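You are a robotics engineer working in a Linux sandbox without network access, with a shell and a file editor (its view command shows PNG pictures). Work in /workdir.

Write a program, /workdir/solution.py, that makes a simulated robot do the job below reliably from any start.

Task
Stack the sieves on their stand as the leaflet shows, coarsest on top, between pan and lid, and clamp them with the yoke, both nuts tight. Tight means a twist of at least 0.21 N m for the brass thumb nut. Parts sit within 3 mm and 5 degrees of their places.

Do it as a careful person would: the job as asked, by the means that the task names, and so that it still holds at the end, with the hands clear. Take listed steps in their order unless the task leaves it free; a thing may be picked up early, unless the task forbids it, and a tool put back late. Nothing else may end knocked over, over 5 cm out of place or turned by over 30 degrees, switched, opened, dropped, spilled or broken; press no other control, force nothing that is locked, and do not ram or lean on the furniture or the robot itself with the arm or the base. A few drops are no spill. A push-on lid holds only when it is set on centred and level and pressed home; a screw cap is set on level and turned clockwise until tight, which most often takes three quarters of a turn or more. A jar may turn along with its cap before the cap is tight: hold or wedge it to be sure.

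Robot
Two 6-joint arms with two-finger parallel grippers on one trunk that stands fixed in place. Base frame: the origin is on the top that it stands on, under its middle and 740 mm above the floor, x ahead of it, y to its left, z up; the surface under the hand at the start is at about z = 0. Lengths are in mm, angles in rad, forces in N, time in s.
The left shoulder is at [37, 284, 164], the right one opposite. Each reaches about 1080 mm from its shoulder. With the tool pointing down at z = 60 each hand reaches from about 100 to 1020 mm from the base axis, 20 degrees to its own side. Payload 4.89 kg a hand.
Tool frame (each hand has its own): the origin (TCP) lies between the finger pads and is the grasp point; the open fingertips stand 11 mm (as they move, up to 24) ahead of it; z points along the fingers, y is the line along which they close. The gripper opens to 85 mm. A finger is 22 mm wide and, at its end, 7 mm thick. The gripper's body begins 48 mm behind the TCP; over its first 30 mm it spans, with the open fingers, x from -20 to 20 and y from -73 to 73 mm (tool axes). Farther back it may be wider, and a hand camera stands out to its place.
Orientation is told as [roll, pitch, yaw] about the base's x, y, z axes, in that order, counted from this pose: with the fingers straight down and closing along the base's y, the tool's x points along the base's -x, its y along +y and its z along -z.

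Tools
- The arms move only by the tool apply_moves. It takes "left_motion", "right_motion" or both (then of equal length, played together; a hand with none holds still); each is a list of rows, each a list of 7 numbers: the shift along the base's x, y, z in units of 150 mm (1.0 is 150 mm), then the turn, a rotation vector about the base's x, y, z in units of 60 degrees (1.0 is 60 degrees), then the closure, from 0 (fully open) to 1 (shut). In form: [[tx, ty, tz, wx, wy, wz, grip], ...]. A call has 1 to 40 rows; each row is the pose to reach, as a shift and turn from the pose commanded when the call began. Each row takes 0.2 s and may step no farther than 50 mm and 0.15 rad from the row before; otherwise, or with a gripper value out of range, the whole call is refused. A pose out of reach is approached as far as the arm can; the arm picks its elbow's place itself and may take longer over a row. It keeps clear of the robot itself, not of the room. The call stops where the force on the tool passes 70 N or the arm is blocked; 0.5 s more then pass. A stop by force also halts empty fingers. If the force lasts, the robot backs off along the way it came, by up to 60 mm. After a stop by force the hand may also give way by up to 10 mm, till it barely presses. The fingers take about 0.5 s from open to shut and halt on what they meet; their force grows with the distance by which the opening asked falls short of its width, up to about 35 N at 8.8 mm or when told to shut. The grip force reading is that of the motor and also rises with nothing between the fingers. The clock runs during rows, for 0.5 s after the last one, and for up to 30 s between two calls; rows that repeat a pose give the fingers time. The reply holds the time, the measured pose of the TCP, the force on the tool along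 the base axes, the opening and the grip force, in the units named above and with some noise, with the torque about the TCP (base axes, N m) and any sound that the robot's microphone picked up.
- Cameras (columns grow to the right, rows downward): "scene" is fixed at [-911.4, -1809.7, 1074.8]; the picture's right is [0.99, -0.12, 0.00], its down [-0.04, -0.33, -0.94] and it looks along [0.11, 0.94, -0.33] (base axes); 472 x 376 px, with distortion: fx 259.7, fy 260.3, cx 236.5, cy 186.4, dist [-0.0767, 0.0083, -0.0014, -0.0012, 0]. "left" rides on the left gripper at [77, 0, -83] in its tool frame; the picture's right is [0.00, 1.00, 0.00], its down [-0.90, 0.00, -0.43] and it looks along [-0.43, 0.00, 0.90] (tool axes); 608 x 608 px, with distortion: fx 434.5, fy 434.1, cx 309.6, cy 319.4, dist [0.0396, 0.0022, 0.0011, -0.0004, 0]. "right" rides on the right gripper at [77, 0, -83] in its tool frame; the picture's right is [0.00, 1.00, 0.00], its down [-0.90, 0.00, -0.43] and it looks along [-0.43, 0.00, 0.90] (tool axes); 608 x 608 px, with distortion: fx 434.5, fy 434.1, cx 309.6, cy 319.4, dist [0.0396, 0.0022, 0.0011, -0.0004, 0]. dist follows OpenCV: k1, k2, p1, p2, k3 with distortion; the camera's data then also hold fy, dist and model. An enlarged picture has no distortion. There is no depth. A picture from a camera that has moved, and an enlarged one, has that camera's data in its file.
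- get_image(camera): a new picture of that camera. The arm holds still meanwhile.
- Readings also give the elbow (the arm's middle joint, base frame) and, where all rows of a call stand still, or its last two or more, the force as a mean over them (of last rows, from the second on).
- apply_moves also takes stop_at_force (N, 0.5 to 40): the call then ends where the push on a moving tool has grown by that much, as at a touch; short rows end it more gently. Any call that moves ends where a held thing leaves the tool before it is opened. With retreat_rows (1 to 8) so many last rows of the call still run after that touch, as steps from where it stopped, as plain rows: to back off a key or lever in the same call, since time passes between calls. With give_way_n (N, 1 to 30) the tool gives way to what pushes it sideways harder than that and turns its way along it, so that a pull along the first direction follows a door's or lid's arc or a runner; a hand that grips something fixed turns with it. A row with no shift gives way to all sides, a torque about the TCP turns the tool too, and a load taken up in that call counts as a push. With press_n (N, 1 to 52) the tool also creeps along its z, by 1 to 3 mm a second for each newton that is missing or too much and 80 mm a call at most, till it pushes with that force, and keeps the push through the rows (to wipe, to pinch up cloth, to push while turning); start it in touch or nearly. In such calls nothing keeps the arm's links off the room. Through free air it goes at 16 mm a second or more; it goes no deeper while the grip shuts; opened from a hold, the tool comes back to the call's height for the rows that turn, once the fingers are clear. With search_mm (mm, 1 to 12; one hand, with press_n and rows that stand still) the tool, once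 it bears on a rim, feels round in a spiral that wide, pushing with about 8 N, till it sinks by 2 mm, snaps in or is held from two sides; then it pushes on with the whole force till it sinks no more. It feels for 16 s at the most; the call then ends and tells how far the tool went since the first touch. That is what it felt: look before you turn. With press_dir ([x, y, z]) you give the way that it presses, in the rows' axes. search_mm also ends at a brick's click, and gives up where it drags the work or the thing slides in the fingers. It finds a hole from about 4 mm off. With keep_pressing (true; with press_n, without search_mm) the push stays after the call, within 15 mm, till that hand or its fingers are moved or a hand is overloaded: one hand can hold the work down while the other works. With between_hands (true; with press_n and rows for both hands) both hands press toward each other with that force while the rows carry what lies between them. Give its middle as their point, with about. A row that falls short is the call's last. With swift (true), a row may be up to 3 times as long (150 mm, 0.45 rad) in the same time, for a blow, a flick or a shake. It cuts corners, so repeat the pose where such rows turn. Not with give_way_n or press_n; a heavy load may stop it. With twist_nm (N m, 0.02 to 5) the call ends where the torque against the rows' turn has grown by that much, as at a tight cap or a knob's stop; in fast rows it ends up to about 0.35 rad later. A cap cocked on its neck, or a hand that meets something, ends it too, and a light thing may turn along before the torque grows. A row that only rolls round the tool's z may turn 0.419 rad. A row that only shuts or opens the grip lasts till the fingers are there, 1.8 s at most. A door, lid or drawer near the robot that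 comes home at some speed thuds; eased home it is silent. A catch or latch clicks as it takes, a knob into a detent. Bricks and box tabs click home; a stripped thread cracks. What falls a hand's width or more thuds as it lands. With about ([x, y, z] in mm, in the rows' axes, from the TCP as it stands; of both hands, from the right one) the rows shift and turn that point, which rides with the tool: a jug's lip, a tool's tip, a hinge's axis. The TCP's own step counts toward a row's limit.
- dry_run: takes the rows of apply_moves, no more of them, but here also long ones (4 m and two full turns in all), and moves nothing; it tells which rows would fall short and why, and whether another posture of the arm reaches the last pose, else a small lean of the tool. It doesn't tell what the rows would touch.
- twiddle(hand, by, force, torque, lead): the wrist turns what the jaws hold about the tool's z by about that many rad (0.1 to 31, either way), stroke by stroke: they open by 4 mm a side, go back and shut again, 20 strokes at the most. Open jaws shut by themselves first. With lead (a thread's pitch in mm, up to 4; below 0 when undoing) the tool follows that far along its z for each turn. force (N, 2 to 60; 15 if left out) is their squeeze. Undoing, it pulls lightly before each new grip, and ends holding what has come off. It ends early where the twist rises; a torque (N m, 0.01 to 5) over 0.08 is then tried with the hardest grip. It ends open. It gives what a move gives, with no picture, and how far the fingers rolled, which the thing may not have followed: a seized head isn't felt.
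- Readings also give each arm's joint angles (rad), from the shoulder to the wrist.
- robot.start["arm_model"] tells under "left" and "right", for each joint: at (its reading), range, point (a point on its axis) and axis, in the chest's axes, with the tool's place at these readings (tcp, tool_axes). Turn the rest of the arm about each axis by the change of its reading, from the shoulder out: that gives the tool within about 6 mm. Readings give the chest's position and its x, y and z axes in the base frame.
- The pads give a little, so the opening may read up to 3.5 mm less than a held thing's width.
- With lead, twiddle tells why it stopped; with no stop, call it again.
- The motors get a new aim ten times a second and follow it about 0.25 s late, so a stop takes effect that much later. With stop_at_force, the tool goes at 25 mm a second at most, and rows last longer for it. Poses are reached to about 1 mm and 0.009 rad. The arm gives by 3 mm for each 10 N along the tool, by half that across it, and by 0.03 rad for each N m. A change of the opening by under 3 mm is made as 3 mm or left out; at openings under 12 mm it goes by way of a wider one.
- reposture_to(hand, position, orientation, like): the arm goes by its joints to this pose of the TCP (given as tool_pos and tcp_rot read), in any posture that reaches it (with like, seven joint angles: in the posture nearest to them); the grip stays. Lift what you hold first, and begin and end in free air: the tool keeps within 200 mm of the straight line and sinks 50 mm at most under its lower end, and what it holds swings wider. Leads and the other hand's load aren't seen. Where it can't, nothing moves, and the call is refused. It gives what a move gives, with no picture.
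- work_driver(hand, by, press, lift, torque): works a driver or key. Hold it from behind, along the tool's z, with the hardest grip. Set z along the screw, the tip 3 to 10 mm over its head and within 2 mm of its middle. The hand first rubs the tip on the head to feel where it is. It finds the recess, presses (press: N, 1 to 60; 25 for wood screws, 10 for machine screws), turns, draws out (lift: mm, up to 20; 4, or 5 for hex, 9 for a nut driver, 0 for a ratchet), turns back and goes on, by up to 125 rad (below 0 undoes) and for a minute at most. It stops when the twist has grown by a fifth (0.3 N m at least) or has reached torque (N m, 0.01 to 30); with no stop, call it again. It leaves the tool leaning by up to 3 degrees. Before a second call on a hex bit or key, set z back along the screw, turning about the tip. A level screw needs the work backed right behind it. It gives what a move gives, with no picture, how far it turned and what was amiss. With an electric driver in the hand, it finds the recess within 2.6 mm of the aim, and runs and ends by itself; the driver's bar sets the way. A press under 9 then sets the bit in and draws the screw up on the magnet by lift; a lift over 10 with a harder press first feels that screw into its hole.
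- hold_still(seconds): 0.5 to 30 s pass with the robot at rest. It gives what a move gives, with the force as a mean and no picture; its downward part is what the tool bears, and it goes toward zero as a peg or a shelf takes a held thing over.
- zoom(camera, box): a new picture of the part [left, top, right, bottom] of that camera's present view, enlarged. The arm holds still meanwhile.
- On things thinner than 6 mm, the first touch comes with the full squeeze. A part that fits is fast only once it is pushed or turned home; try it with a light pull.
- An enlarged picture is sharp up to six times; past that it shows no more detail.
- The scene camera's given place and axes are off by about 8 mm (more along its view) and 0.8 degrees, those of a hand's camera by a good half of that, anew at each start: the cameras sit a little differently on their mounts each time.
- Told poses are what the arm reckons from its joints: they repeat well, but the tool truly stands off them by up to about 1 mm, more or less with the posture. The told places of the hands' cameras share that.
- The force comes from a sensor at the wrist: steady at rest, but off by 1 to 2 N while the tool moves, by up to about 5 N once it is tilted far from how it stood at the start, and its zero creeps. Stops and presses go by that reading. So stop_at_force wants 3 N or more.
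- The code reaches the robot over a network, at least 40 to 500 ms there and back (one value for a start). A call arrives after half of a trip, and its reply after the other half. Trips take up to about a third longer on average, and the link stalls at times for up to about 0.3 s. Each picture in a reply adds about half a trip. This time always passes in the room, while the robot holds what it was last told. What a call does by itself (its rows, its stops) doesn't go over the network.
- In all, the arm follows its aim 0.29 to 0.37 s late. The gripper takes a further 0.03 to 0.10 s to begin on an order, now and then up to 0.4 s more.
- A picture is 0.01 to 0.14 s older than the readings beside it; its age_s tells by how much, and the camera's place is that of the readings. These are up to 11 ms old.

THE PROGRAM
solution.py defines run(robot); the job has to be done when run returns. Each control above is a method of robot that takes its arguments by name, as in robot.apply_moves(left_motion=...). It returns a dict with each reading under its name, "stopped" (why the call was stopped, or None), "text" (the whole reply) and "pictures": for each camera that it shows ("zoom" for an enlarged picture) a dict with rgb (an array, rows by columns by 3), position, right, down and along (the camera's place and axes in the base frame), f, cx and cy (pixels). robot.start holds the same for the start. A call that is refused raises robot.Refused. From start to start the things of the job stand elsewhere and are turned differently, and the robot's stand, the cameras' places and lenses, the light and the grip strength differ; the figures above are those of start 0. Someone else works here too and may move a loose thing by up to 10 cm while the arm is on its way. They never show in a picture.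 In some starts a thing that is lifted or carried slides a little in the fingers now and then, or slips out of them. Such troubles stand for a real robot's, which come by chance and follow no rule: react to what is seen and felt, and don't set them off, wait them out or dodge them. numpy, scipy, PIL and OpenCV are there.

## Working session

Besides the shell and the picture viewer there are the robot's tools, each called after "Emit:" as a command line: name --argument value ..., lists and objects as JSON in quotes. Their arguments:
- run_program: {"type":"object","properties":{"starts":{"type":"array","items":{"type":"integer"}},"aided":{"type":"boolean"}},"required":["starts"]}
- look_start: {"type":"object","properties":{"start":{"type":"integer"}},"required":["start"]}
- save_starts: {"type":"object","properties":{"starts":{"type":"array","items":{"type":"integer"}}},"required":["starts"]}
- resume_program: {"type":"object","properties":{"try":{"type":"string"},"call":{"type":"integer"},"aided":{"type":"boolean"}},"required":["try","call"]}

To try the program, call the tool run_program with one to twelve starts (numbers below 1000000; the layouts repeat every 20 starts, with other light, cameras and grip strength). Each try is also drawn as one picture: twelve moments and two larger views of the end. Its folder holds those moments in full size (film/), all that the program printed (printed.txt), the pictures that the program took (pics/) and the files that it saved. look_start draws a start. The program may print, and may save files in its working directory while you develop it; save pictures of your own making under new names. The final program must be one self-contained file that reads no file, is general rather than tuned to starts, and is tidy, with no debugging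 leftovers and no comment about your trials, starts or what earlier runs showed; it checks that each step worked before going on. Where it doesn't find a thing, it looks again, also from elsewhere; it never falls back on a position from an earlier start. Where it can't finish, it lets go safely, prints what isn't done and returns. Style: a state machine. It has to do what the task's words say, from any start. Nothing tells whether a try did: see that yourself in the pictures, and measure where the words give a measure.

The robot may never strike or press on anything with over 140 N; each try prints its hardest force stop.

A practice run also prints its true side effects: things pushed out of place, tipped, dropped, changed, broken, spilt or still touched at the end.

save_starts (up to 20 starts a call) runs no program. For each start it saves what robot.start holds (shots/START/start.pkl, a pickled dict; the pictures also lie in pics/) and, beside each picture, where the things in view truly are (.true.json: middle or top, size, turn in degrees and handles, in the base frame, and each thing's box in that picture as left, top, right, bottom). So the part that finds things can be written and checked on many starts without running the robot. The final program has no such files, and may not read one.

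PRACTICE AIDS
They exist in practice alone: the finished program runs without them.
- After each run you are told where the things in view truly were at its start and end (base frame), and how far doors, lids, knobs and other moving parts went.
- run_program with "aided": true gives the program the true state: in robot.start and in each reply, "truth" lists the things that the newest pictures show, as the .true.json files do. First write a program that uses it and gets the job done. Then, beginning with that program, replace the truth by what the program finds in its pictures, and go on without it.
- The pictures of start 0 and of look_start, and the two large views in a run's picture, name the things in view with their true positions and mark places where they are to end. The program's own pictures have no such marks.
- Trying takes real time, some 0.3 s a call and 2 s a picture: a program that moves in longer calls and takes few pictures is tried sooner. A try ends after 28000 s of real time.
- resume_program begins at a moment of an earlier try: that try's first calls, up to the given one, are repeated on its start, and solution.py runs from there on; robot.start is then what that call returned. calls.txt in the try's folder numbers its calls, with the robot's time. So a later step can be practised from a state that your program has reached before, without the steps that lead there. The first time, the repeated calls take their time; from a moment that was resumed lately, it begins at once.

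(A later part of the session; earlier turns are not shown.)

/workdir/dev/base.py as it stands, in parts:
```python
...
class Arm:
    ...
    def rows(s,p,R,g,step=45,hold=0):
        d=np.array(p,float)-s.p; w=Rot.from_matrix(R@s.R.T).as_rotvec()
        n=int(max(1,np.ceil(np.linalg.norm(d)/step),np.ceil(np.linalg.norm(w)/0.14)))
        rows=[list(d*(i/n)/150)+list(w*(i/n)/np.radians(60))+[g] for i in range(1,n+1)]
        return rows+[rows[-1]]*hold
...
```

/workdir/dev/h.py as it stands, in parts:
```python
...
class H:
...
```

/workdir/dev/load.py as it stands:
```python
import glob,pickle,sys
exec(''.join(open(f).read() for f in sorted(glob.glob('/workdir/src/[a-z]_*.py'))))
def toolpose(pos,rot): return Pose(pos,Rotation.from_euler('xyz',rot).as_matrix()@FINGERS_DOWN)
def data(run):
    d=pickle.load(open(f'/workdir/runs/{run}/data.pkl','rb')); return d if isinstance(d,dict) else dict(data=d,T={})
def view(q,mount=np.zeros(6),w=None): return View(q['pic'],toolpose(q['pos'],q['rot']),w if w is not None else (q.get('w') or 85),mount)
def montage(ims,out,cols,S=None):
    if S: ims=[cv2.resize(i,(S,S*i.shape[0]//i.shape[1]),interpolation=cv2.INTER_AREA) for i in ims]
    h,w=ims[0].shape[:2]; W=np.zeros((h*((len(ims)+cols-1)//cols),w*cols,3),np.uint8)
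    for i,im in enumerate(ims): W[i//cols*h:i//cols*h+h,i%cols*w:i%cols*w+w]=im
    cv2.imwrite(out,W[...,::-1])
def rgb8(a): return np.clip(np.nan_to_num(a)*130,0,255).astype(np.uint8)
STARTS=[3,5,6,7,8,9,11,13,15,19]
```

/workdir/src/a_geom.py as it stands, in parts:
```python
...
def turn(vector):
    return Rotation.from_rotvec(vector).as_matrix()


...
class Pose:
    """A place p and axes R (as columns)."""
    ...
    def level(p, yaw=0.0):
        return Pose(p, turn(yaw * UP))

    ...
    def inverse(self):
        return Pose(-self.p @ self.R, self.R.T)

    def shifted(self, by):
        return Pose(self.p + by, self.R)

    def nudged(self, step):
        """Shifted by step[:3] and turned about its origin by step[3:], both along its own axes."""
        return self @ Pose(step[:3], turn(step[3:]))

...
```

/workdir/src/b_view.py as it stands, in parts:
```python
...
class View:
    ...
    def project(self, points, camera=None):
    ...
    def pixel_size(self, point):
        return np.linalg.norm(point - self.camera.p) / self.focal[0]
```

View /workdir/pics/a.png

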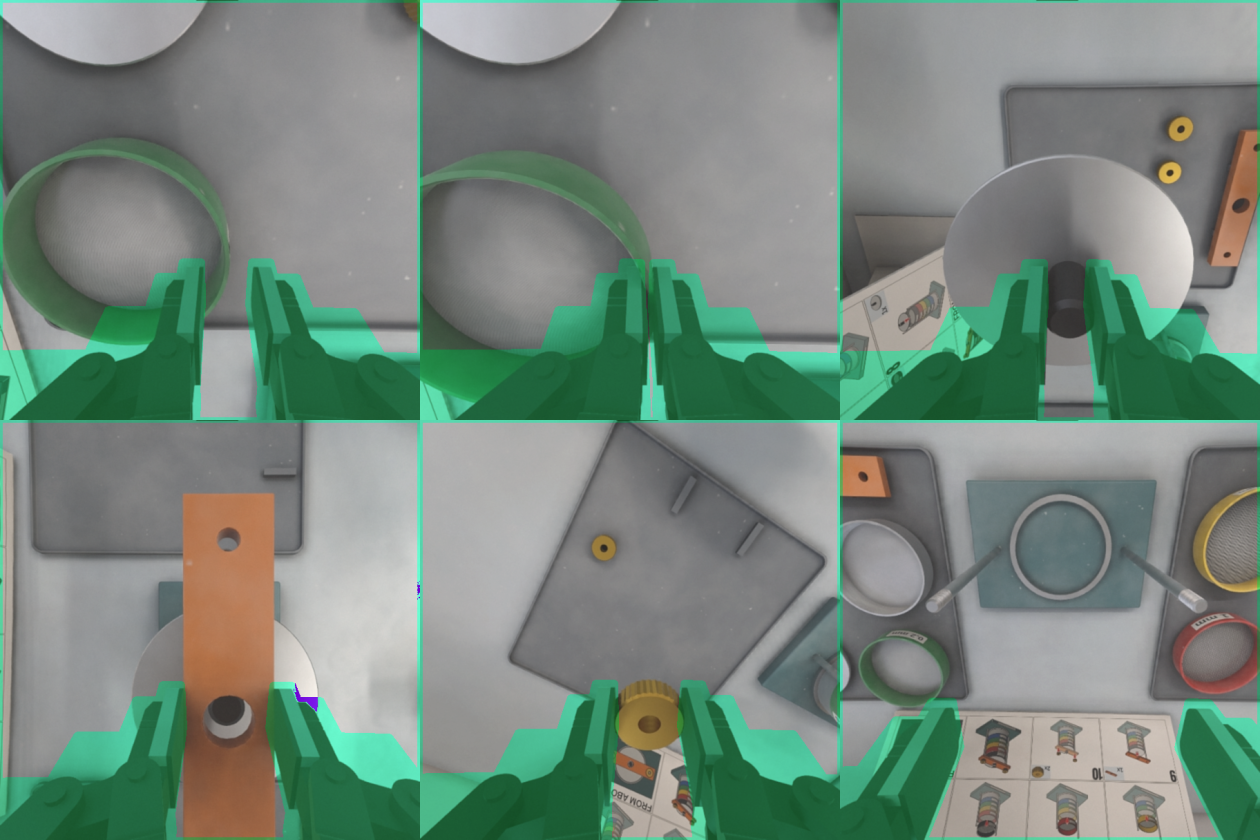

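```bash
cd /workdir && cat > src/c_fit.py <<'E'


# ---------------------------------------------------------------- outlines and their fit to pictures

class Outline:
    """Samples of a thing's upright walls. A wall that faces the camera is bounded by its foot, any other by its top.

    tint weighs red, green and blue so that the sum rises from the background to the thing;
    reverse tells how much an edge of the opposite sense still counts.
    """

    def __init__(self, rows):
        self.rows = rows
        self.xy, self.normal, self.top, self.foot = rows[:, :2], rows[:, 2:5], rows[:, 5], rows[:, 6]
        self.tint, self.reverse = rows[:, 7:10], rows[:, 10]

    def __add__(self, other):
        return Outline(np.vstack([self.rows, other.rows]))

    @staticmethod
    def walls(xy, normal, top, foot, tint, reverse):
        rest = [0, top, top if foot is None else foot, *tint, reverse]
        return Outline(np.hstack([xy, normal, np.tile(rest, (len(xy), 1))]))

    @staticmethod
    def circle(radius, top, foot, tint, reverse=0.0, at=(0, 0), count=72):
        """A negative radius makes a bore; foot None keeps to the top edge, NaN drops the side that faces the camera."""
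        angles = np.linspace(0, 2 * np.pi, count, endpoint=False)
        out = np.stack([np.cos(angles), np.sin(angles)], 1)
        return Outline.walls(at + abs(radius) * out, np.sign(radius) * out, top, foot, tint, reverse)

    @staticmethod
    def rectangle(size, top, foot, tint, spacing):
        xy, normal = [], []
        for out in np.array([[1, 0], [-1, 0], [0, 1], [0, -1]]):
            side = np.abs(out[::-1])
            length = side @ size - 8
            for along in np.linspace(-length / 2, length / 2, int(length / spacing) + 2):
                xy.append(out * size / 2 + along * side)
                normal.append(out)
        return Outline.walls(np.array(xy), np.array(normal), top, foot, tint, 0.0)

    def edge(self, eye):
        """The boundary as seen from eye, in the thing's frame; eye may hold many places (..., 3)."""
        facing = eye[..., :2] @ self.normal[:, :2].T > (self.xy * self.normal[:, :2]).sum(1)
        z = np.where(facing, self.foot, self.top)
        points = np.concatenate([np.broadcast_to(self.xy, z.shape + (2,)), np.nan_to_num(z)[..., None]], -1)
        return points, np.isfinite(z)

    def contrast(self, inside, outside):
        rise = ((inside - outside) * self.tint).sum(-1)
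        return np.maximum(rise, -self.reverse * rise)


def scan(view, outline, R, places, step):
    """How well the outline, turned by R, agrees with the picture at each of these places (1 at best)."""
    scores = []
    gap = outline.normal @ R.T * step * 0.7
    blur = max(0.7, round(0.35 * step / view.pixel_size(places.mean(0)), 1))
    for chunk in np.array_split(places, len(places) // 2000 + 1):
        points, valid = outline.edge((view.camera.p - chunk) @ R)
        points = points @ R.T + chunk[:, None]
        rise = ((view.colours(points - gap, blur) - view.colours(points + gap, blur)) * outline.tint).sum(-1)
        seen = valid & np.isfinite(rise)
        rise = np.tanh(np.maximum(rise, (0.5 - 1.5 * outline.reverse) * rise) / 2) if False else rise
        vote = np.tanh(np.nan_to_num(rise) / 2)
        vote = np.where(vote < 0, vote * (0.5 - 2 * outline.reverse), vote) * seen
        scores.append(vote.sum(1) / np.maximum(seen.sum(1), 0.45 * valid.sum(1) + 1))
    return np.concatenate(scores)


def grid(centre, reach, step):
    xs, ys = (np.arange(-(r // step), r // step + 1) * step for r in np.broadcast_to(reach, 2))
    return centre + np.array([[x, y, 0] for x in xs for y in ys])


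def match_edges(view, outline, pose, reach):
    """Looks for the edge within reach of each sample.

    Returns the samples (thing's frame), the pixels found for them, the edge's normals in the picture,
    and how many samples were in sight.
    """
    points, valid = outline.edge(pose.inverse()(view.camera.p))
    pixel = view.pixel_size(pose(points.mean(0)))
    step = max(pixel / 3, reach / 20)
    offsets = np.arange(-round(reach / step) - 5, round(reach / step) + 6) * step
    along = np.cross(UP, outline.normal)
    lines = points + offsets[:, None, None] * outline.normal
    colours = sum(view.colours(pose(lines + k * pixel * along)) for k in (-1, 0, 1)) / 3
    rise = outline.contrast(colours[:-4], colours[4:])
    offsets = offsets[2:-2]
    seen = valid & np.isfinite(rise[len(rise) // 2])
    rise = gaussian_filter1d(rise, 1.0, axis=0, radius=2)
    peaks = (rise[1:-1] >= rise[:-2]) & (rise[1:-1] > rise[2:]) & (rise[1:-1] > 0.3)
    merit = np.where(peaks, rise[1:-1], 0) * np.exp(-0.5 * (offsets[1:-1, None] / reach) ** 2)
    found = np.flatnonzero(seen & (merit.max(0) > 0))
    best = merit.argmax(0)[found] + 1
    before, peak, after = (rise[best + k, found] for k in (-1, 0, 1))
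    offset = offsets[best] + step * 0.5 * (before - after) / np.minimum(before - 2 * peak + after, -1e-9)
    hits = points[found] + offset[:, None] * outline.normal[found]
    pixels = view.project(pose(hits))
    tangent = view.project(pose(hits + 0.2 * along[found])) - pixels
    normals = np.stack([tangent[:, 1], -tangent[:, 0]], 1) / np.linalg.norm(tangent, axis=1)[:, None]
    return points[found], pixels, normals, seen.sum()


def edge_errors(view, match, pose, camera=None):
    points, pixels, normals, _ = match
    return ((view.project(pose(points), camera) - pixels) * normals).sum(1)


def soften(errors, scale):
    """Reshapes errors so that their squares grow only slowly beyond scale."""
    return np.sign(errors) * scale * np.sqrt(np.log1p((errors / scale) ** 2))


def fit(view, outline, pose, slack, reach):
    """Pulls the outline onto the picture's edges; slack is how far each of the pose's six freedoms may well be off.

    Returns the pose and the share of the samples in sight that lie on an edge.
    """
    slack = np.array(slack, float)
    free = np.flatnonzero(slack)
    spread = np.eye(6)[:, free] * slack[free]
    pixel = view.pixel_size(pose.p)
    x = np.zeros(len(free))
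    for now in (reach, reach / 2, reach / 4, 0):
        now = max(now, 1.5 * pixel)
        match = match_edges(view, outline, pose.nudged(spread @ x), now)
        if len(match[0]) < 8:
            return pose, 0.0
        scale = 0.35 * now / pixel
        x = least_squares(lambda x: np.r_[soften(edge_errors(view, match, pose.nudged(spread @ x)), scale), x],
                          x, method="lm", ftol=1e-4).x
    pose = pose.nudged(spread @ x)
    agreeing = (np.abs(edge_errors(view, match, pose)) < 0.6 + 0.15 / pixel).sum()
    return pose, agreeing / max(match[3], 0.2 * len(outline.rows))
E
cat > src/d_parts.py <<'E'


# ---------------------------------------------------------------- the things of the job

def tint(red, green, blue, gain):
    """Weights that pick out this colour from any grey."""
    weights = np.array([red, green, blue]) - np.mean([red, green, blue])
    return gain * weights / np.linalg.norm(weights)


LIGHT = np.full(3, 5.0)
TEAL = tint(0.6, 0.85, 0.87, 25)
STEEL = np.array([12.0, 0.0, 0.0])

RIM, BORE, WALL_HEIGHT, PITCH = 53.0, 50.5, 35.0, 27.0
BASE_TOP, ROD_SPAN, ROD_TOP = 23.0, 72.0, 225.0

BASE = Outline.rectangle(np.array([140.0, 200.0]), BASE_TOP - 0.5, 0.0, TEAL, 5)
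RING = Outline.circle(57, 29, None, STEEL) + Outline.circle(-51, 29, None, STEEL)
ROD_TIPS = [Outline.circle(4, ROD_TOP - 0.7, np.nan, STEEL, at=(0, side * ROD_SPAN), count=36) for side in (-1, 1)]
E
cat > dev/t2.py <<'E'
exec(open('/workdir/dev/load.py').read())
# survey: find the stand with the told camera
import time
for s in STARTS:
    D=data(f'013_start{s}'); T=D['T']['sieve stand']; out=[]
    for q in D['data'][:2]+D['data'][2:6]:
        v=view(q); t=time.time()
        G=grid(np.array([320,0,0.]),(120,200),4); sc=scan(v,RING+Outline.circle(-45,23,None,0*LIGHT,count=2),np.eye(3),G,4); p=G[sc.argmax()]
        po,ql=fit(v,RING,Pose(p),[5,5,0,0,0,0],4)
        ys=rad(np.arange(-90,90,3)); b=[scan(v,BASE,turn(y*UP),po.p[None],4)[0] for y in ys]
        pb,qb=fit(v,BASE,Pose.level(po.p,ys[np.argmax(b)]),[5,5,0,0,0,.1],5)
        out.append(f"{sc.max():.2f} {np.round(po.p[:2]-T['centre'][:2],1)} {ql:.2f} {np.degrees(pb.yaw)-T['yaw']-90:.1f} {qb:.2f}")
    print(s,' | '.join(out),round(time.time()-t,2))
print(T)
E
python3 dev/t2.py
```

```text
3 0.88 [ 0.1 -0. ] 0.90 0.1 0.41 | 0.77 [-0.   2.6] 0.81 -0.4 0.49 | 0.96 [-0.8 -1.6] 0.91 -0.2 0.50 | 0.97 [-0.8  2.4] 0.91 -0.3 0.72 | 0.98 [-1.7  3.2] 1.00 -0.3 0.71 | 0.96 [2.4 2.7] 0.97 -0.3 0.49 0.4
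5 0.92 [-0.  -1.5] 0.96 -0.6 0.37 | 0.88 [-1. -1.] 0.84 0.1 0.79 | 0.92 [ 1.2 -1.9] 0.44 0.0 0.71 | 0.93 [-3.3 -1.8] 0.43 0.1 0.78 | 0.95 [-3.  -3.1] 0.62 -0.1 0.91 | 0.91 [-3.5  2.4] 0.44 -0.1 0.59 0.35
6 0.92 [-26.  186.7] 0.40 -24.0 0.04 | 0.85 [ 5.6 -2.9] 0.90 -0.8 0.34 | 0.95 [1.4 4.6] 0.96 -0.8 0.48 | 0.98 [ 4.7 -3.1] 1.00 -0.9 0.72 | 0.97 [ 3.6 -2.6] 1.00 -1.3 0.41 | 0.94 [-4.  -6.3] 0.99 -0.5 0.41 0.37
7 0.89 [ 0.1 -6.2] 0.91 0.3 0.42 | 0.79 [-0.5  4.5] 0.77 0.4 0.87 | 0.87 [-2.   0.3] 0.46 0.6 0.79 | 0.98 [-1.9  2.4] 0.40 0.6 0.80 | 0.94 [-0.3  1. ] 0.56 0.5 0.98 | 0.91 [1.6 1. ] 0.42 0.5 0.69 0.36
8 0.81 [-7.7 -4.5] 0.61 -0.2 0.78 | 0.78 [ 0.3 -3.9] 0.92 0.2 0.64 | 0.93 [1.9 0.2] 0.93 0.2 0.50 | 0.94 [ 0.9 -3.2] 0.92 0.3 0.73 | 0.97 [ 1.4 -3.5] 0.97 -0.2 0.52 | 0.91 [-2.2 -2.4] 0.94 0.1 0.53 0.35
9 0.91 [-6.5  1.5] 0.89 -0.1 0.59 | 0.79 [ 9.5 -5.7] 0.59 0.1 0.49 | 0.87 [1.4 7. ] 0.42 0.1 0.49 | 0.78 [10.2 -3.4] 0.36 0.2 0.69 | 0.95 [10.7 -1.9] 0.46 0.0 0.48 | 0.94 [ -0.6 -10.1] 0.40 0.1 0.49 0.35
11 0.94 [-10.1 211.9] 0.29 35.6 0.06 | 0.88 [-0.3  0.7] 0.81 -0.2 0.64 | 0.91 [-2.4 -0.3] 0.51 -0.2 0.51 | 0.87 [-1.8  0.9] 0.40 0.0 0.73 | 0.95 [-20.5 217. ] 0.45 36.4 0.08 | 0.81 [-0.5 -0.7] 0.42 -0.1 0.51 0.37
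13 0.94 [ 5.4 -5.7] 0.49 -0.0 0.89 | 0.82 [ 2.3 -3.9] 0.83 0.4 0.80 | 0.97 [4.6 1.8] 0.97 0.1 0.50 | 0.91 [ 2.7 -4. ] 0.99 0.1 0.73 | 0.92 [ 3.  -3.9] 1.00 0.2 0.71 | 0.98 [-2.6 -1.8] 1.00 0.1 0.51 0.35
15 0.97 [-14.7 210.3] 0.38 -20.5 0.03 | 0.71 [ 5.1 -2.2] 0.37 -0.1 0.48 | 0.66 [-1.4  5.3] 0.32 0.1 0.48 | 0.61 [8.3 0.1] 0.26 0.1 0.71 | 0.87 [7.9 2.6] 0.37 0.0 0.49 | 0.73 [ 3.3 -5.7] 0.30 0.1 0.48 0.37
19 0.92 [-4.7  0.2] 0.64 -0.6 0.49 | 0.80 [ 1.4 -8. ] 0.70 -0.4 0.49 | 0.90 [7.2 1.1] 0.53 -0.2 0.49 | 0.96 [ 2.6 -7. ] 0.53 -0.2 0.73 | 0.85 [ 1.5 -5.7] 0.49 -0.3 0.72 | 0.94 [-6.5 -0.9] 0.51 -0.3 0.50 0.37
{'name': 'sieve stand', 'centre': [305.0, -40.0, 112.0], 'size': [200.0, 140.0, 225.0], 'yaw': -90.0, 'tilt': 0, 'foot_top_z': [0.0, 225.0]}
```

```bash
cd /workdir && python3 - <<'E'
s=open('src/c_fit.py').read()
s=s.replace("        rise = np.tanh(np.maximum(rise, (0.5 - 1.5 * outline.reverse) * rise) / 2) if False else rise\n","")
open('src/c_fit.py','w').write(s)
E
cat > dev/t3.py <<'E'
exec(open('/workdir/dev/load.py').read())
def calib(views,stand,outs=None):
    def model(x): return Pose.level(stand.p+[x[6],x[7],0],stand.yaw+x[8])
    prior=np.array([5,5,5,.01,.01,.01,20,20,.05])
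    def solve(x,obs,scale):
        def f(x):
            m=model(x); return np.concatenate([soften(edge_errors(v,mt,m,v.told.nudged(x[:6])),scale) for v,mt in obs]+[x/prior])
        return least_squares(f,x,method='lm',x_scale=prior,ftol=1e-5).x
    obs=[]
    for v in views:
        G=grid(stand.p,24,3); p=G[scan(v,RING,stand.R,G,3).argmax()]
        po,q=fit(v,RING,Pose(p,stand.R),[5,5,8,0,0,0],3); obs.append((v,match_edges(v,RING,po,1.5)))
    x=solve(np.zeros(9),obs,1.0)
    for v in views:
        v.camera=v.told.nudged(x[:6]); m=model(x)
        tip=ROD_TIPS[int(m.inverse()(v.camera.p)[1]>0)]
        G=grid(m.p,8,.7); sc=scan(v,tip,m.R,G,.8); po,q=fit(v,tip,Pose(G[sc.argmax()],m.R),[1,1,0,0,0,0],1); obs.append((v,match_edges(v,tip,po,.6)))
    x=solve(x,obs,1.0)
    for it in range(2):
        obs=[]
        for v in views:
            v.camera=v.told.nudged(x[:6]); m=model(x); tip=ROD_TIPS[int(m.inverse()(v.camera.p)[1]>0)]
            obs+=[(v,match_edges(v,RING,m,1.5)),(v,match_edges(v,tip,m,.8))]
        x=solve(x,obs,.5)
    for v in views: v.camera=v.told.nudged(x[:6])
    return x[:6],model(x),[(len(mt[0]),np.round(np.median(abs(edge_errors(v,mt,model(x)))),2).item()) for v,mt in obs]
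if __name__=='__main__':
  CAL={}
  for s in STARTS:
    D=data(f'013_start{s}'); T=D['T']['sieve stand']
    for h in('right','left'):
        V=[view(q) for q in D['data'] if q['tag']=='cal' and q['hand']==h]
        st=Pose.level([T['centre'][0]+3,T['centre'][1]-3,0],rad(T['yaw']+90+.5))
        e,m,r=calib(V,st); CAL[s,h]=(e,m.p,m.yaw)
        print(s,h[0],np.round(e[:3],1),np.round(e[3:]*1000,1),np.round(m.p[:2]-T['centre'][:2],1),round(np.degrees(m.yaw)-T['yaw']-90,2),[q[1] for q in r],r[1][0])
  pickle.dump(CAL,open('dev/cal.pkl','wb'))
E
time python3 dev/t3.py
```

```text
3 r [-0.5  2.  -0.4] [-1.2 -1.6 -8.1] [0.9 0.4] 0.03 [0.28, 0.93, 0.17, 0.17, 0.08, 0.39, 0.18, 1.04] 36
3 l [ 1.4 -1.6  3.5] [ 0.  -1.6 -2.8] [0.3 1.1] 0.24 [0.12, 2.45, 0.09, 0.11, 0.12, 0.41, 0.22, 1.81] 36
5 r [2.3 2.7 5.7] [ 7.9  0.4 -0. ] [-0.9  0.3] -0.02 [0.26, 0.66, 0.16, 0.49, 0.17, 0.47, 0.22, 0.45] 25
5 l [-0.4 -2.3  0.2] [-4.4  0.7 -0.9] [ 0.2 -0.9] 0.13 [0.14, 1.32, 0.07, 0.61, 0.06, 0.29, 0.15, 0.88] 36
6 r [ 3.5 -4.9 -3.2] [-0.4 -0.9 -8.7] [-1.3 -0.8] -0.24 [0.14, 1.4, 0.08, 0.12, 0.13, 0.49, 0.12, 0.42] 28
6 l [2.9 1.3 6.6] [-5.2 -1.8 -1.2] [-0.1  0.4] -0.28 [0.36, 0.69, 0.09, 0.52, 0.11, 0.39, 0.15, 0.41] 27
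7 r [-1.4  0.9  4.7] [ 6.9 -2.5  7.7] [-0.2  0.7] 0.15 [0.12, 1.65, 0.11, 0.2, 0.11, 0.53, 0.15, 1.17] 32
7 l [ 5.1 -1.  -4.8] [-3.6  2.2  3.1] [-1.1 -0.9] 0.15 [0.26, 1.02, 0.13, 1.29, 0.09, 0.7, 0.1, 0.39] 27
8 r [ 1.4 -1.2 -0.6] [-0.   1.   3.9] [-0.2 -1. ] 0.03 [0.1, 0.16, 0.16, 0.48, 0.06, 0.06, 0.11, 0.1] 36
8 l [3.3 4.4 9.9] [-1.2 -1.8 -3.1] [0.6 0.6] 0.2 [0.31, 0.16, 0.16, 0.18, 0.23, 0.51, 0.15, 0.39] 23
9 r [ 0.5 -4.4 -7.9] [5.1 1.8 1.8] [ 0.6 -1.6] 0.03 [0.15, 1.65, 0.15, 0.21, 0.12, 0.11, 0.14, 0.44] 23
9 l [0.4 0.1 1.3] [-8.1  0.3 -9.3] [0.1 0.5] 0.15 [0.12, 0.1, 0.11, 0.12, 0.16, 0.35, 0.1, 0.09] 36
11 r [-2.6 -2.2  4.6] [-0.7  6.3 -0.1] [-1.3 -0.6] 0.0 [0.23, 0.74, 0.19, 0.21, 0.1, 0.5, 0.12, 0.34] 34
11 l [-0.8 -3.8  3.4] [ 5.3 -0.1 -3.3] [ 0.7 -0.3] -0.05 [0.09, 0.31, 0.2, 0.32, 0.19, 1.81, 0.17, 0.76] 31
13 r [ 3.8 -1.3 -1.1] [ 0.7 -0.9  2.5] [ 0.9 -0. ] -0.03 [0.09, 0.29, 0.09, 0.53, 0.06, 0.32, 0.14, 0.16] 31
13 l [-1.4 -2.4  2. ] [11.2 10.4  2.3] [-0.6  0.2] 0.08 [0.13, 0.09, 0.08, 0.15, 0.1, 0.57, 0.13, 1.52] 36
15 r [ -3.4  -2.3 -10.2] [-2.6  3.3  0.6] [ 1.1 -0.1] 0.09 [0.16, 1.39, 0.2, 0.34, 0.15, 0.84, 0.09, 1.19] 16
15 l [ 5.  -4.7  0.9] [-3.  -1.5  2.9] [-1.1 -0.4] 0.04 [0.13, 0.74, 0.21, 0.69, 0.13, 0.12, 0.15, 1.04] 24
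19 r [ 7.3 -1.1 -3.8] [-4.1  0.3 -5.5] [0.6 0. ] -0.0 [0.17, 0.24, 0.17, 0.89, 0.13, 0.37, 0.1, 0.3] 25
19 l [ 3.1 -2.1 -4.2] [ -6.9   2.1 -14.5] [-1.  0.] -0.01 [0.19, 0.27, 0.1, 0.29, 0.28, 0.2, 0.18, 0.23] 24
real	0m12.571s
user	0m12.246s
sys	0m0.504s
```

```bash
cd /workdir && cat > dev/t4.py <<'E'
exec(open('/workdir/dev/load.py').read())
CAL=pickle.load(open('dev/cal.pkl','rb')); ims=[]
def rect(v,pose,c,half,n):
    g=np.linspace(-half,half,n); P=np.stack(np.broadcast_arrays(c[0]-g[:,None],c[1]-g[None,:],c[2]),-1)
    return rgb8(v.colours(pose(P),0.3))
for s in [3,5,6,7,15]:
    D=data(f'013_start{s}')
    for h in('right','left'):
        e,p,y=CAL[s,h]; m=Pose.level(p,y)
        for q in D['data']:
            if q['tag']=='cal' and q['hand']==h:
                v=view(q,e); sd=np.sign(m.inverse()(v.camera.p)[1]); im=rect(v,m,[0,sd*72,224.5],8,160).copy()
                for a in np.arange(0,6.28,.3): cv2.circle(im,(int(80+40*np.cos(a)),int(80+40*np.sin(a))),0,(255,0,0),-1)
                ims.append(im)
montage(ims,'pics/a.png',8)
E
python3 dev/t4.py
```

```text
(no output)
```

View /workdir/pics/a.png

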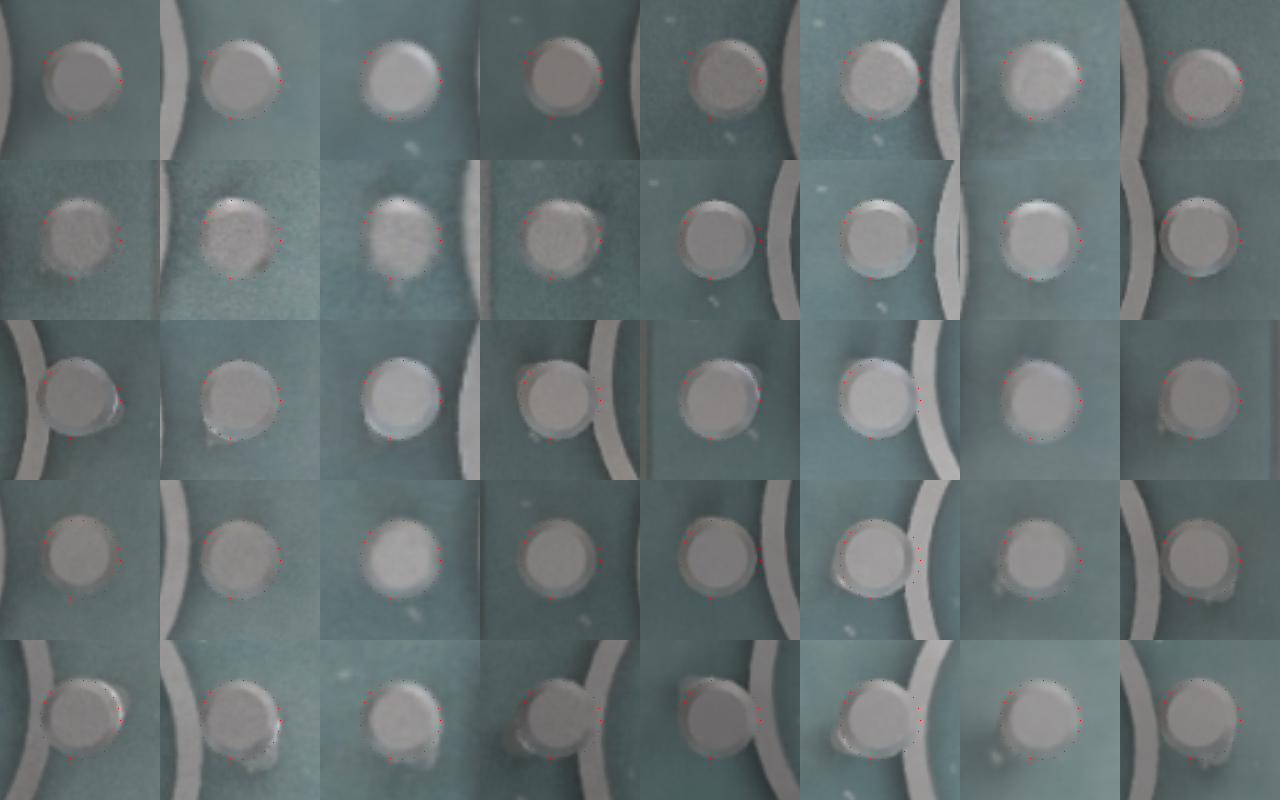

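```bash
cd /workdir && cat >> src/d_parts.py <<'E'
E
python3 - <<'E'
s=open('/workdir/src/d_parts.py').read()
s=s.replace("ROD_TOP - 0.7, np.nan, STEEL,","ROD_TOP - 1, np.nan, -TEAL,")
open('/workdir/src/d_parts.py','w').write(s)
E
cat > src/e_calib.py <<'E'


# ---------------------------------------------------------------- the stand and the cameras' mounts

def locate(view, outline, pose, reach, step, slack):
    """Scans round pose, then fits; returns the pose and its share of agreeing samples."""
    places = grid(pose.p, reach, step)
    best = places[scan(view, outline, pose.R, places, step).argmax()]
    return fit(view, outline, Pose(best, pose.R), slack, step)


def nearer_tip(view, stand):
    return ROD_TIPS[int(stand.inverse()(view.camera.p)[1] > 0)]


def calibrate(views, stand):
    """Finds the camera's mount error and the stand from views straight down the rods, the hand turned differently.

    Returns (mount, stand), or None if the views don't agree.
    """
    slack = np.array([5, 5, 5, 0.008, 0.008, 0.008, 20, 20, 0.05] + [0.2] * 3 * len(views))

    def unpack(x):
        x = x * slack
        pose = Pose.level(stand.p + [x[6], x[7], 0], stand.yaw + x[8])
        return x[:6], [pose.shifted(x[9 + 3 * i:12 + 3 * i]) for i in range(len(views))], pose

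    def errors(x):
        mount, poses, _ = unpack(x)
        return [edge_errors(views[i], match, poses[i], views[i].told.nudged(mount)) for i, match in matches]

    x = np.zeros(len(slack))
    matches = []
    for outline_of, reach, step in ((lambda view: RING, 24, 3), (lambda view: nearer_tip(view, stand), 8, 0.8), (None, 0, 0)):
        mount, poses, _ = unpack(x)
        for i, view in enumerate(views):
            view.camera = view.told.nudged(mount)
            if outline_of:
                outline = outline_of(view)
                pose, _ = locate(view, outline, poses[i], reach, step, [5, 5, 8 * (outline is RING), 0, 0, 0])
                matches.append((i, match_edges(view, outline, pose, step / 2)))
            else:
                matches.append((i, match_edges(view, BASE, poses[i], 2.5)))
        x = least_squares(lambda x: np.r_[soften(np.concatenate(errors(x)), 0.6), x], x, method="lm", ftol=1e-5).x
    if any(len(e) < 10 or np.median(np.abs(e)) > 0.8 for e in errors(x)[:2 * len(views)]):
        return None
    mount, _, pose = unpack(x)
    return mount, pose
E
cat > dev/t3.py <<'E'
exec(open('/workdir/dev/load.py').read())
CAL={}
for s in STARTS:
    D=data(f'013_start{s}'); T=D['T']['sieve stand']
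    for h in('right','left'):
        V=[view(q) for q in D['data'] if q['tag']=='cal' and q['hand']==h]
        st=Pose.level([T['centre'][0]+3,T['centre'][1]-3,0],rad(T['yaw']+90+.5))
        r=calibrate(V,st)
        if r is None: print(s,h,'FAILED'); continue
        e,m=r; CAL[s,h]=(e,m.p,m.yaw)
        print(s,h[0],np.round(e[:3],1),np.round(e[3:]*1000,1),np.round(m.p[:2]-T['centre'][:2],1),round(np.degrees(m.yaw)-T['yaw']-90,2))
pickle.dump(CAL,open('dev/cal.pkl','wb'))
E
time python3 dev/t3.py
cat > dev/t5.py <<'E'
exec(open('/workdir/dev/load.py').read())
CAL=pickle.load(open('dev/cal.pkl','rb'))
import matplotlib; matplotlib.use('Agg'); import matplotlib.pyplot as plt
GR=tint(.3,.7,.35,12);RD=tint(1,.35,.3,9);BL=tint(.3,.5,1,10);YE=tint(1,.85,.3,6);OR=tint(1,.55,.3,7)
C=Outline.circle
G={'base':('sieve stand',0,Outline.rectangle(np.array([140.,200]),23,None,TEAL,5)),
 'ring o':('sieve stand',0,C(57,29,None,STEEL)),'ring i':('sieve stand',0,C(-51,29,None,STEEL)),
 'red o':('red sieve',4,C(53,35,None,RD)),'red i':('red sieve',4,C(-50.5,35,None,RD)),
 'green o':('green sieve',4,C(53,35,None,GR)),'green i':('green sieve',4,C(-50.5,35,None,GR)),
 'black o':('black sieve',4,C(53,35,None,-LIGHT)),'black i':('black sieve',4,C(-50.5,35,None,-LIGHT)),
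 'pan o':('receiver pan',4,C(53,35,None,LIGHT)),'pan i':('receiver pan',4,C(-50.5,35,None,LIGHT)),
 'lid':('sieve lid',4,C(53,11,None,LIGHT)),'knob':('sieve lid',4,C(9,35,None,-LIGHT)),
 'yoke':('clamp yoke',11,Outline.rectangle(np.array([180.,36]),12,None,OR,5)),
 'nut':('brass thumb nut',4,C(13.85,16,None,YE)),'hole':('brass thumb nut',4,C(-4.2,16,None,LIGHT))}
# mean edge response as a function of (view slope s, radial offset)
ts=np.arange(-6,22,.25); sb=np.arange(-.8,.81,.02); H={k:np.zeros((len(sb),len(ts))) for k in G}; N={k:np.zeros((len(sb),len(ts))) for k in G}
for s in STARTS:
    D=data(f'013_start{s}')
    for q in D['data']:
        if q['tag']=='survey' or (s,q['hand']) not in CAL: continue
        e,p,y=CAL[s,q['hand']]; v=view(q,e); off=p-np.r_[D['T']['sieve stand']['centre'][:2],0]
        for k,(n,z,o) in G.items():
            for nn,t in D['T'].items():
                if not nn.startswith(n): continue
                m=Pose.level(p,y) if 'stand' in n else Pose.level(np.r_[t['centre'][:2],z]+off,rad(t['yaw']))
                if np.linalg.norm(m.p-v.camera.p)>400: continue
                eye=m.inverse()(v.camera.p); P,_=o.edge(eye); sl=((eye-P)*o.normal).sum(1)/(eye[2]-P[:,2])
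                col=v.colours(m(P+ts[:,None,None]*o.normal)); r=-np.gradient((col*o.tint).sum(-1),axis=0).T
                i=np.round((sl+.8)/.02).astype(int); ok=(i>=0)&(i<len(sb))
                np.add.at(H[k],i[ok],np.nan_to_num(r[ok])); np.add.at(N[k],i[ok],np.isfinite(r[ok]))
fig,ax=plt.subplots(4,4,figsize=(16,13))
for a,k in zip(ax.flat,G):
    M=H[k]/np.maximum(N[k],1); m=np.percentile(abs(M),99.5); a.imshow(M.T,origin='lower',extent=[-.81,.81,ts[0]-.125,ts[-1]+.125],aspect='auto',cmap='RdBu_r',vmin=-m,vmax=m); a.set_title(k); a.grid(alpha=.4); a.set_yticks(range(-6,22,2))
plt.tight_layout(); plt.savefig('pics/a.png',dpi=100)
E
python3 dev/t5.py
```

```text
3 right FAILED
3 left FAILED
5 right FAILED
5 left FAILED
6 right FAILED
6 left FAILED
7 right FAILED
7 left FAILED
8 r [ 1.4 -0.4 -2.2] [0.5 1.  3.7] [-0.2 -1. ] 0.04
8 l [3.4 5.4 8.6] [ 0.  -2.3 -3. ] [0.6 0.5] 0.09
9 r [ 0.2 -4.1 -9.2] [4.5 2.5 2.8] [ 0.6 -1.7] 0.04
9 l [0.2 0.7 0.1] [-7.9  0.5 -8.2] [0.1 0.5] 0.16
11 right FAILED
11 l [-1.  -3.1  1.8] [ 5.5  0.4 -2.8] [ 0.7 -0.3] 0.03
13 r [ 3.9 -0.7 -2.2] [ 0.9 -1.3  2.5] [ 0.9 -0.1] -0.01
13 l [-1.3 -1.9  0.8] [11.2 10.3  2.2] [-0.6  0.2] 0.01
15 right FAILED
15 left FAILED
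19 right FAILED
19 l [ 3.  -1.4 -5.8] [ -6.6   2.2 -13.4] [-0.9 -0. ] 0.01
real	0m23.731s
user	0m23.228s
sys	0m0.625s
Traceback (most recent call last):
  File "/workdir/dev/t5.py", line 3, in <module>
    import matplotlib; matplotlib.use('Agg'); import matplotlib.pyplot as plt
    ^^^^^^^^^^^^^^^^^
ModuleNotFoundError: No module named 'matplotlib'
```

```bash
cd /workdir && python3 - <<'E'
s=open('/workdir/src/e_calib.py').read()
s=s.replace("""    slack = np.array([5, 5, 5, 0.008, 0.008, 0.008, 20, 20, 0.05] + [0.2] * 3 * len(views))
""","""    arm_error = [0.1, 0.1, 0.1, 0.0004, 0.0004, 0.0004]
    slack = np.array([5, 5, 5, 0.008, 0.008, 0.008, 20, 20, 0.05] + arm_error * len(views))
""")
s=s.replace("""[pose.shifted(x[9 + 3 * i:12 + 3 * i]) for i in range(len(views))], pose""","""[pose @ lift @ Pose().nudged(error) @ lift.inverse() for error in x[9:].reshape(-1, 6)], pose""")
s=s.replace("""    def unpack(x):""","""    lift = Pose([0, 0, 450])

    def unpack(x):""")
s=s.replace("""    if any(len(e)""","""    if DBG: print(np.round((x*slack)[9:].reshape(-1,6)*[1,1,1,1e3,1e3,1e3],1).tolist(),[round(float(np.median(abs(e))),2) for e in errors(x)])
    if any(len(e)""")
open('/workdir/src/e_calib.py','w').write(s)
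E
sed -i 's/^CAL={}/CAL={}; DBG=1/' dev/t3.py; sed -i 's/^STARTS/DBG=0\nSTARTS/' dev/load.py; time python3 dev/t3.py | head -24; python3 -c "
import pickle; d=pickle.load(open('/workdir/runs/013_start3/data.pkl','rb'))['data'][12]; print({k:v for k,v in d['pic'].items() if k!='rgb'})"
```

```text
[[0.0, 0.0, -0.0, 0.9, -0.1, 0.0], [-0.0, -0.0, 0.0, 0.5, 0.4, 0.2], [-0.0, 0.0, 0.0, -0.0, 0.4, -0.0], [0.0, -0.0, -0.0, 0.0, 0.4, -0.2]] [0.31, 0.37, 0.32, 0.24, 0.56, 0.37, 0.24, 0.18, 0.27, 0.24, 0.41, 0.34]
3 r [-0.9  2.8 -1.9] [-0.8 -1.1 -7.3] [1.  0.2] 0.05
[[0.0, -0.0, -0.0, 0.3, -0.1, 0.0], [-0.0, -0.0, 0.0, -0.0, -0.1, 0.1], [-0.0, 0.0, 0.0, 0.5, 0.1, -0.1], [0.0, 0.0, -0.0, 0.5, -0.6, -0.1]] [0.34, 0.37, 0.2, 0.31, 0.49, 0.28, 0.45, 1.68, 0.36, 0.38, 0.29, 0.32]
3 left FAILED
[[0.0, 0.0, -0.0, 0.1, 0.4, 0.2], [-0.0, 0.1, 0.0, 0.4, 0.2, 0.1], [-0.0, -0.1, -0.0, -0.5, 0.3, -0.1], [0.0, -0.0, 0.0, -0.5, 0.2, -0.1]] [0.23, 0.27, 0.22, 0.25, 0.27, 0.23, 0.37, 0.64, 0.54, 0.52, 0.54, 0.44]
5 r [2.5 3.4 4.5] [8.4 0.  0.1] [-0.9  0.3] -0.0
[[-0.0, -0.0, -0.0, -0.8, 0.1, -0.0], [0.0, 0.0, 0.0, -0.4, 0.3, -0.1], [-0.0, 0.0, -0.0, 0.1, 0.3, -0.0], [0.0, -0.0, -0.0, -0.1, 0.4, 0.2]] [0.3, 0.34, 0.26, 0.29, 1.58, 0.55, 0.23, 0.44, 0.38, 0.55, 0.38, 0.4]
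5 left FAILED
[[0.1, 0.0, -0.0, 0.1, -0.1, 0.1], [-0.0, 0.1, 0.0, 0.5, 0.3, -0.0], [-0.0, -0.0, -0.0, -0.5, 0.3, -0.0], [0.0, -0.1, 0.0, -0.5, -0.1, -0.0]] [0.25, 0.32, 0.26, 0.41, 2.66, 0.11, 0.52, 5.13, 0.51, 0.58, 0.66, 0.51]
6 right FAILED
[[0.0, -0.0, 0.0, -0.8, 0.1, -0.1], [-0.0, 0.0, 0.0, -0.2, 0.3, -0.0], [-0.0, 0.0, 0.0, -0.0, 0.4, 0.0], [0.0, 0.0, -0.0, -0.1, 0.3, 0.1]] [0.39, 0.36, 0.22, 0.25, 1.34, 0.71, 0.54, 0.34, 0.36, 0.57, 0.28, 0.4]
6 left FAILED
[[0.0, 0.0, -0.0, 0.2, 0.6, 0.2], [-0.0, 0.1, 0.0, 0.1, 0.6, 0.1], [-0.0, -0.0, -0.0, -0.5, 0.5, -0.1], [0.0, -0.0, 0.0, -0.8, 0.2, -0.1]] [0.23, 0.28, 0.21, 0.35, 0.44, 0.24, 0.52, 1.23, 0.4, 0.48, 0.57, 0.39]
7 right FAILED
[[-0.0, -0.0, 0.0, -0.7, 0.2, -0.1], [0.0, -0.0, 0.0, -0.2, 0.3, -0.1], [-0.0, 0.1, -0.0, 0.2, 0.4, 0.1], [0.0, -0.0, -0.0, -0.0, 0.2, 0.1]] [0.4, 0.39, 0.23, 0.27, 1.3, 1.43, 0.3, 0.49, 0.26, 0.4, 0.4, 0.36]
7 left FAILED
[[0.0, 0.0, -0.0, -0.1, -0.1, -0.1], [-0.0, 0.1, 0.0, 0.3, 0.3, 0.1], [0.0, -0.0, -0.0, -0.5, 0.1, -0.1], [0.0, -0.0, 0.0, -0.4, -0.2, 0.0]] [0.32, 0.38, 0.27, 0.39, 0.11, 0.18, 0.24, 0.15, 0.25, 0.19, 0.4, 0.23]
8 r [ 1.4 -0.4 -2.2] [0.5 1.1 3.5] [-0.1 -1. ] 0.04
[[0.0, -0.0, 0.0, -0.7, -0.2, -0.1], [-0.0, 0.0, 0.0, -0.1, 0.1, -0.0], [-0.0, -0.0, -0.0, 0.1, 0.5, 0.0], [0.1, 0.0, -0.0, -0.0, -0.1, 0.0]] [0.38, 0.37, 0.23, 0.37, 0.31, 0.48, 0.16, 0.2, 0.3, 0.33, 0.35, 0.29]
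8 l [3.5 5.4 8.6] [ 0.  -2.1 -3.5] [0.6 0.6] 0.13
[[-0.0, 0.0, -0.0, -0.3, -0.2, -0.1], [0.0, 0.0, 0.0, 0.1, -0.1, 0.0], [0.0, -0.0, -0.0, -0.1, -0.1, 0.0], [-0.0, 0.0, 0.0, -0.1, -0.2, 0.0]] [0.28, 0.36, 0.18, 0.38, 0.56, 0.16, 0.19, 0.38, 0.29, 0.2, 0.43, 0.24]
9 r [ 0.3 -4.2 -9.2] [4.5 2.4 2.9] [ 0.5 -1.6] 0.03
[[-0.0, -0.0, 0.0, -0.6, -0.0, 0.0], [0.0, -0.0, 0.0, -0.4, 0.4, -0.1], [0.0, 0.0, 0.0, 0.2, 0.2, 0.1], [0.0, -0.0, -0.0, -0.0, 0.1, 0.0]] [0.33, 0.33, 0.24, 0.28, 0.14, 0.25, 0.11, 0.16, 0.28, 0.3, 0.19, 0.32]
9 l [0.3 0.7 0.1] [-7.9  0.4 -7.9] [0.2 0.6] 0.15
{'position': array([315.3,  17.1, 348.6]), 'right': array([0.9998, 0.0205, 0.0012]), 'down': array([ 0.018 , -0.9021,  0.4312]), 'along': array([ 0.0099, -0.4311, -0.9022]), 'f': 434.5, 'cx': 309.6, 'cy': 319.4, 'fy': 434.1, 'dist': array([ 0.0396,  0.0022,  0.0011, -0.0004,  0.    ]), 'model': 'radial', 'age_s': 0.028}
real	0m30.944s
user	0m30.426s
sys	0m0.673s
```

```bash
cd /workdir && cat > dev/t4.py <<'E'
exec(open('/workdir/dev/load.py').read())
ims=[]
for s in [3,5,6,7,15]:
    D=data(f'013_start{s}'); T=D['T']['sieve stand']; m=Pose.level([T['centre'][0],T['centre'][1],0],rad(T['yaw']+90))
    for q in D['data']:
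        if q['tag']=='cal':
            v=view(q); tip=nearer_tip(v,m); po,ql=locate(v,tip,m,10,.8,[1,1,0,0,0,0]); mt=match_edges(v,tip,po,.4)
            c=v.project(po(np.r_[tip.xy.mean(0),224])); o=np.round(c).astype(int)-26
            f=v.image[o[1]:o[1]+53,o[0]:o[0]+53]; g=np.clip((f@-TEAL)*25+160,0,255).astype(np.uint8)
            im=cv2.resize(np.dstack([g]*3),None,fx=3,fy=3,interpolation=cv2.INTER_CUBIC)
            for p in mt[1]: cv2.circle(im,tuple(np.round((p-o+.5)*3-.5).astype(int)),1,(255,0,0),-1)
            cv2.putText(im,f'{ql:.2f}',(2,12),0,.4,(255,255,0)); ims.append(im)
montage(ims,'pics/a.png',8)
E
python3 dev/t4.py
```

```text
(no output)
```

View /workdir/pics/a.png

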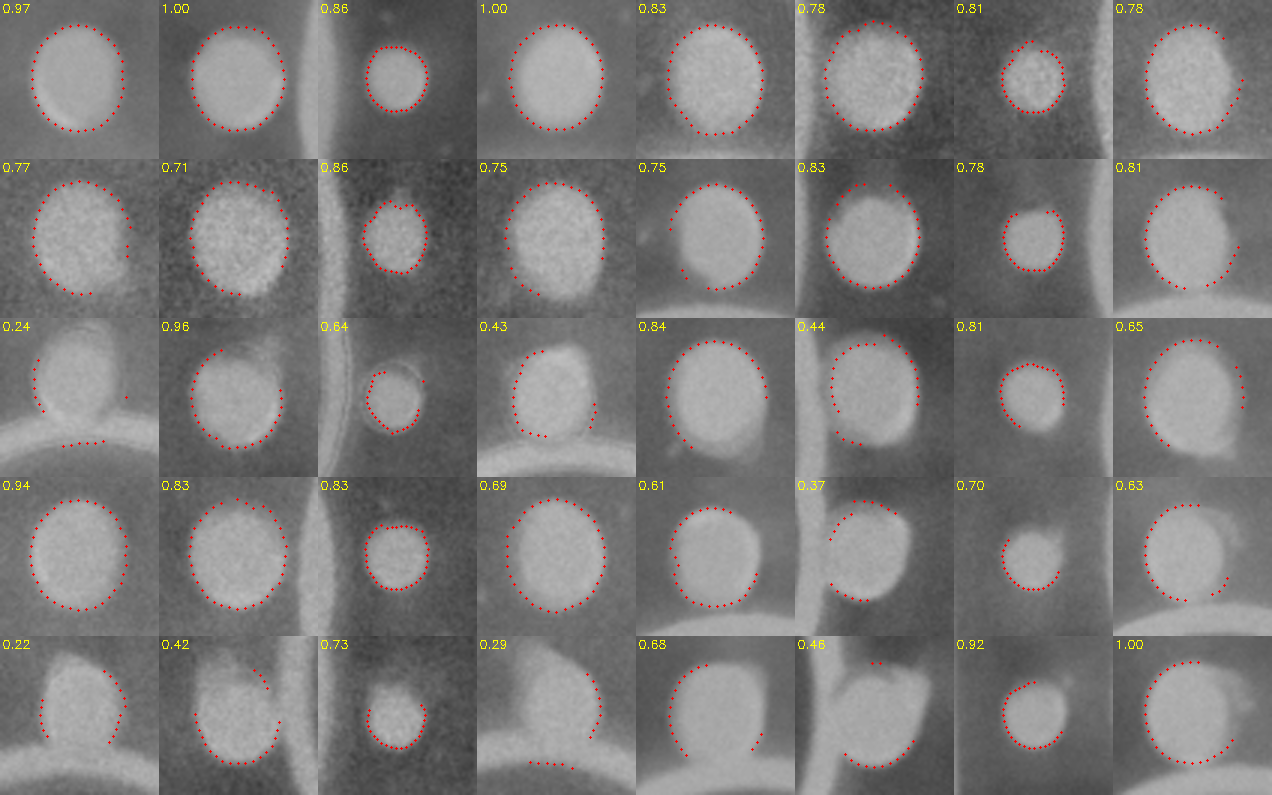

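```bash
cd /workdir && python3 - <<'E'
s=open('/workdir/src/d_parts.py').read()
s=s.replace("""ROD_TIPS = [Outline.circle(4, ROD_TOP - 1, np.nan, -TEAL, at=(0, side * ROD_SPAN), count=36) for side in (-1, 1)]""",
"""ROD_TIPS = [Outline.circle(4, ROD_TOP - 1, None, 2 * STEEL, at=(0, side * ROD_SPAN), count=48)
            + Outline.circle(3, ROD_TOP, None, 2 * STEEL, 0.9, at=(0, side * ROD_SPAN), count=36) for side in (-1, 1)]""")
open('/workdir/src/d_parts.py','w').write(s)
s=open('/workdir/src/e_calib.py').read()
s=s.replace("""def locate(view, outline, pose, reach, step, slack):
    \"\"\"Scans round pose, then fits; returns the pose and its share of agreeing samples.\"\"\"
    places = grid(pose.p, reach, step)
    best = places[scan(view, outline, pose.R, places, step).argmax()]
    return fit(view, outline, Pose(best, pose.R), slack, step)
""","""def locate(view, outline, pose, reach, step, slack):
    \"\"\"Scans round pose, then fits; returns the pose and its share of agreeing samples.\"\"\"
    best = pose.p
    for reach, step in ((reach, step), (1.7 * step, step / 3)):
        places = grid(best, reach, step)
        best = places[scan(view, outline, pose.R, places, step).argmax()]
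    return fit(view, outline, Pose(best, pose.R), slack, 1.5 * step)
""")
open('/workdir/src/e_calib.py','w').write(s)
E
sed -i 's/g=np.clip((f@-TEAL)\*25+160,0,255)/g=np.clip((f@STEEL)*25-60,0,255)/' dev/t4.py; python3 dev/t4.py
```

```text
(no output)
```

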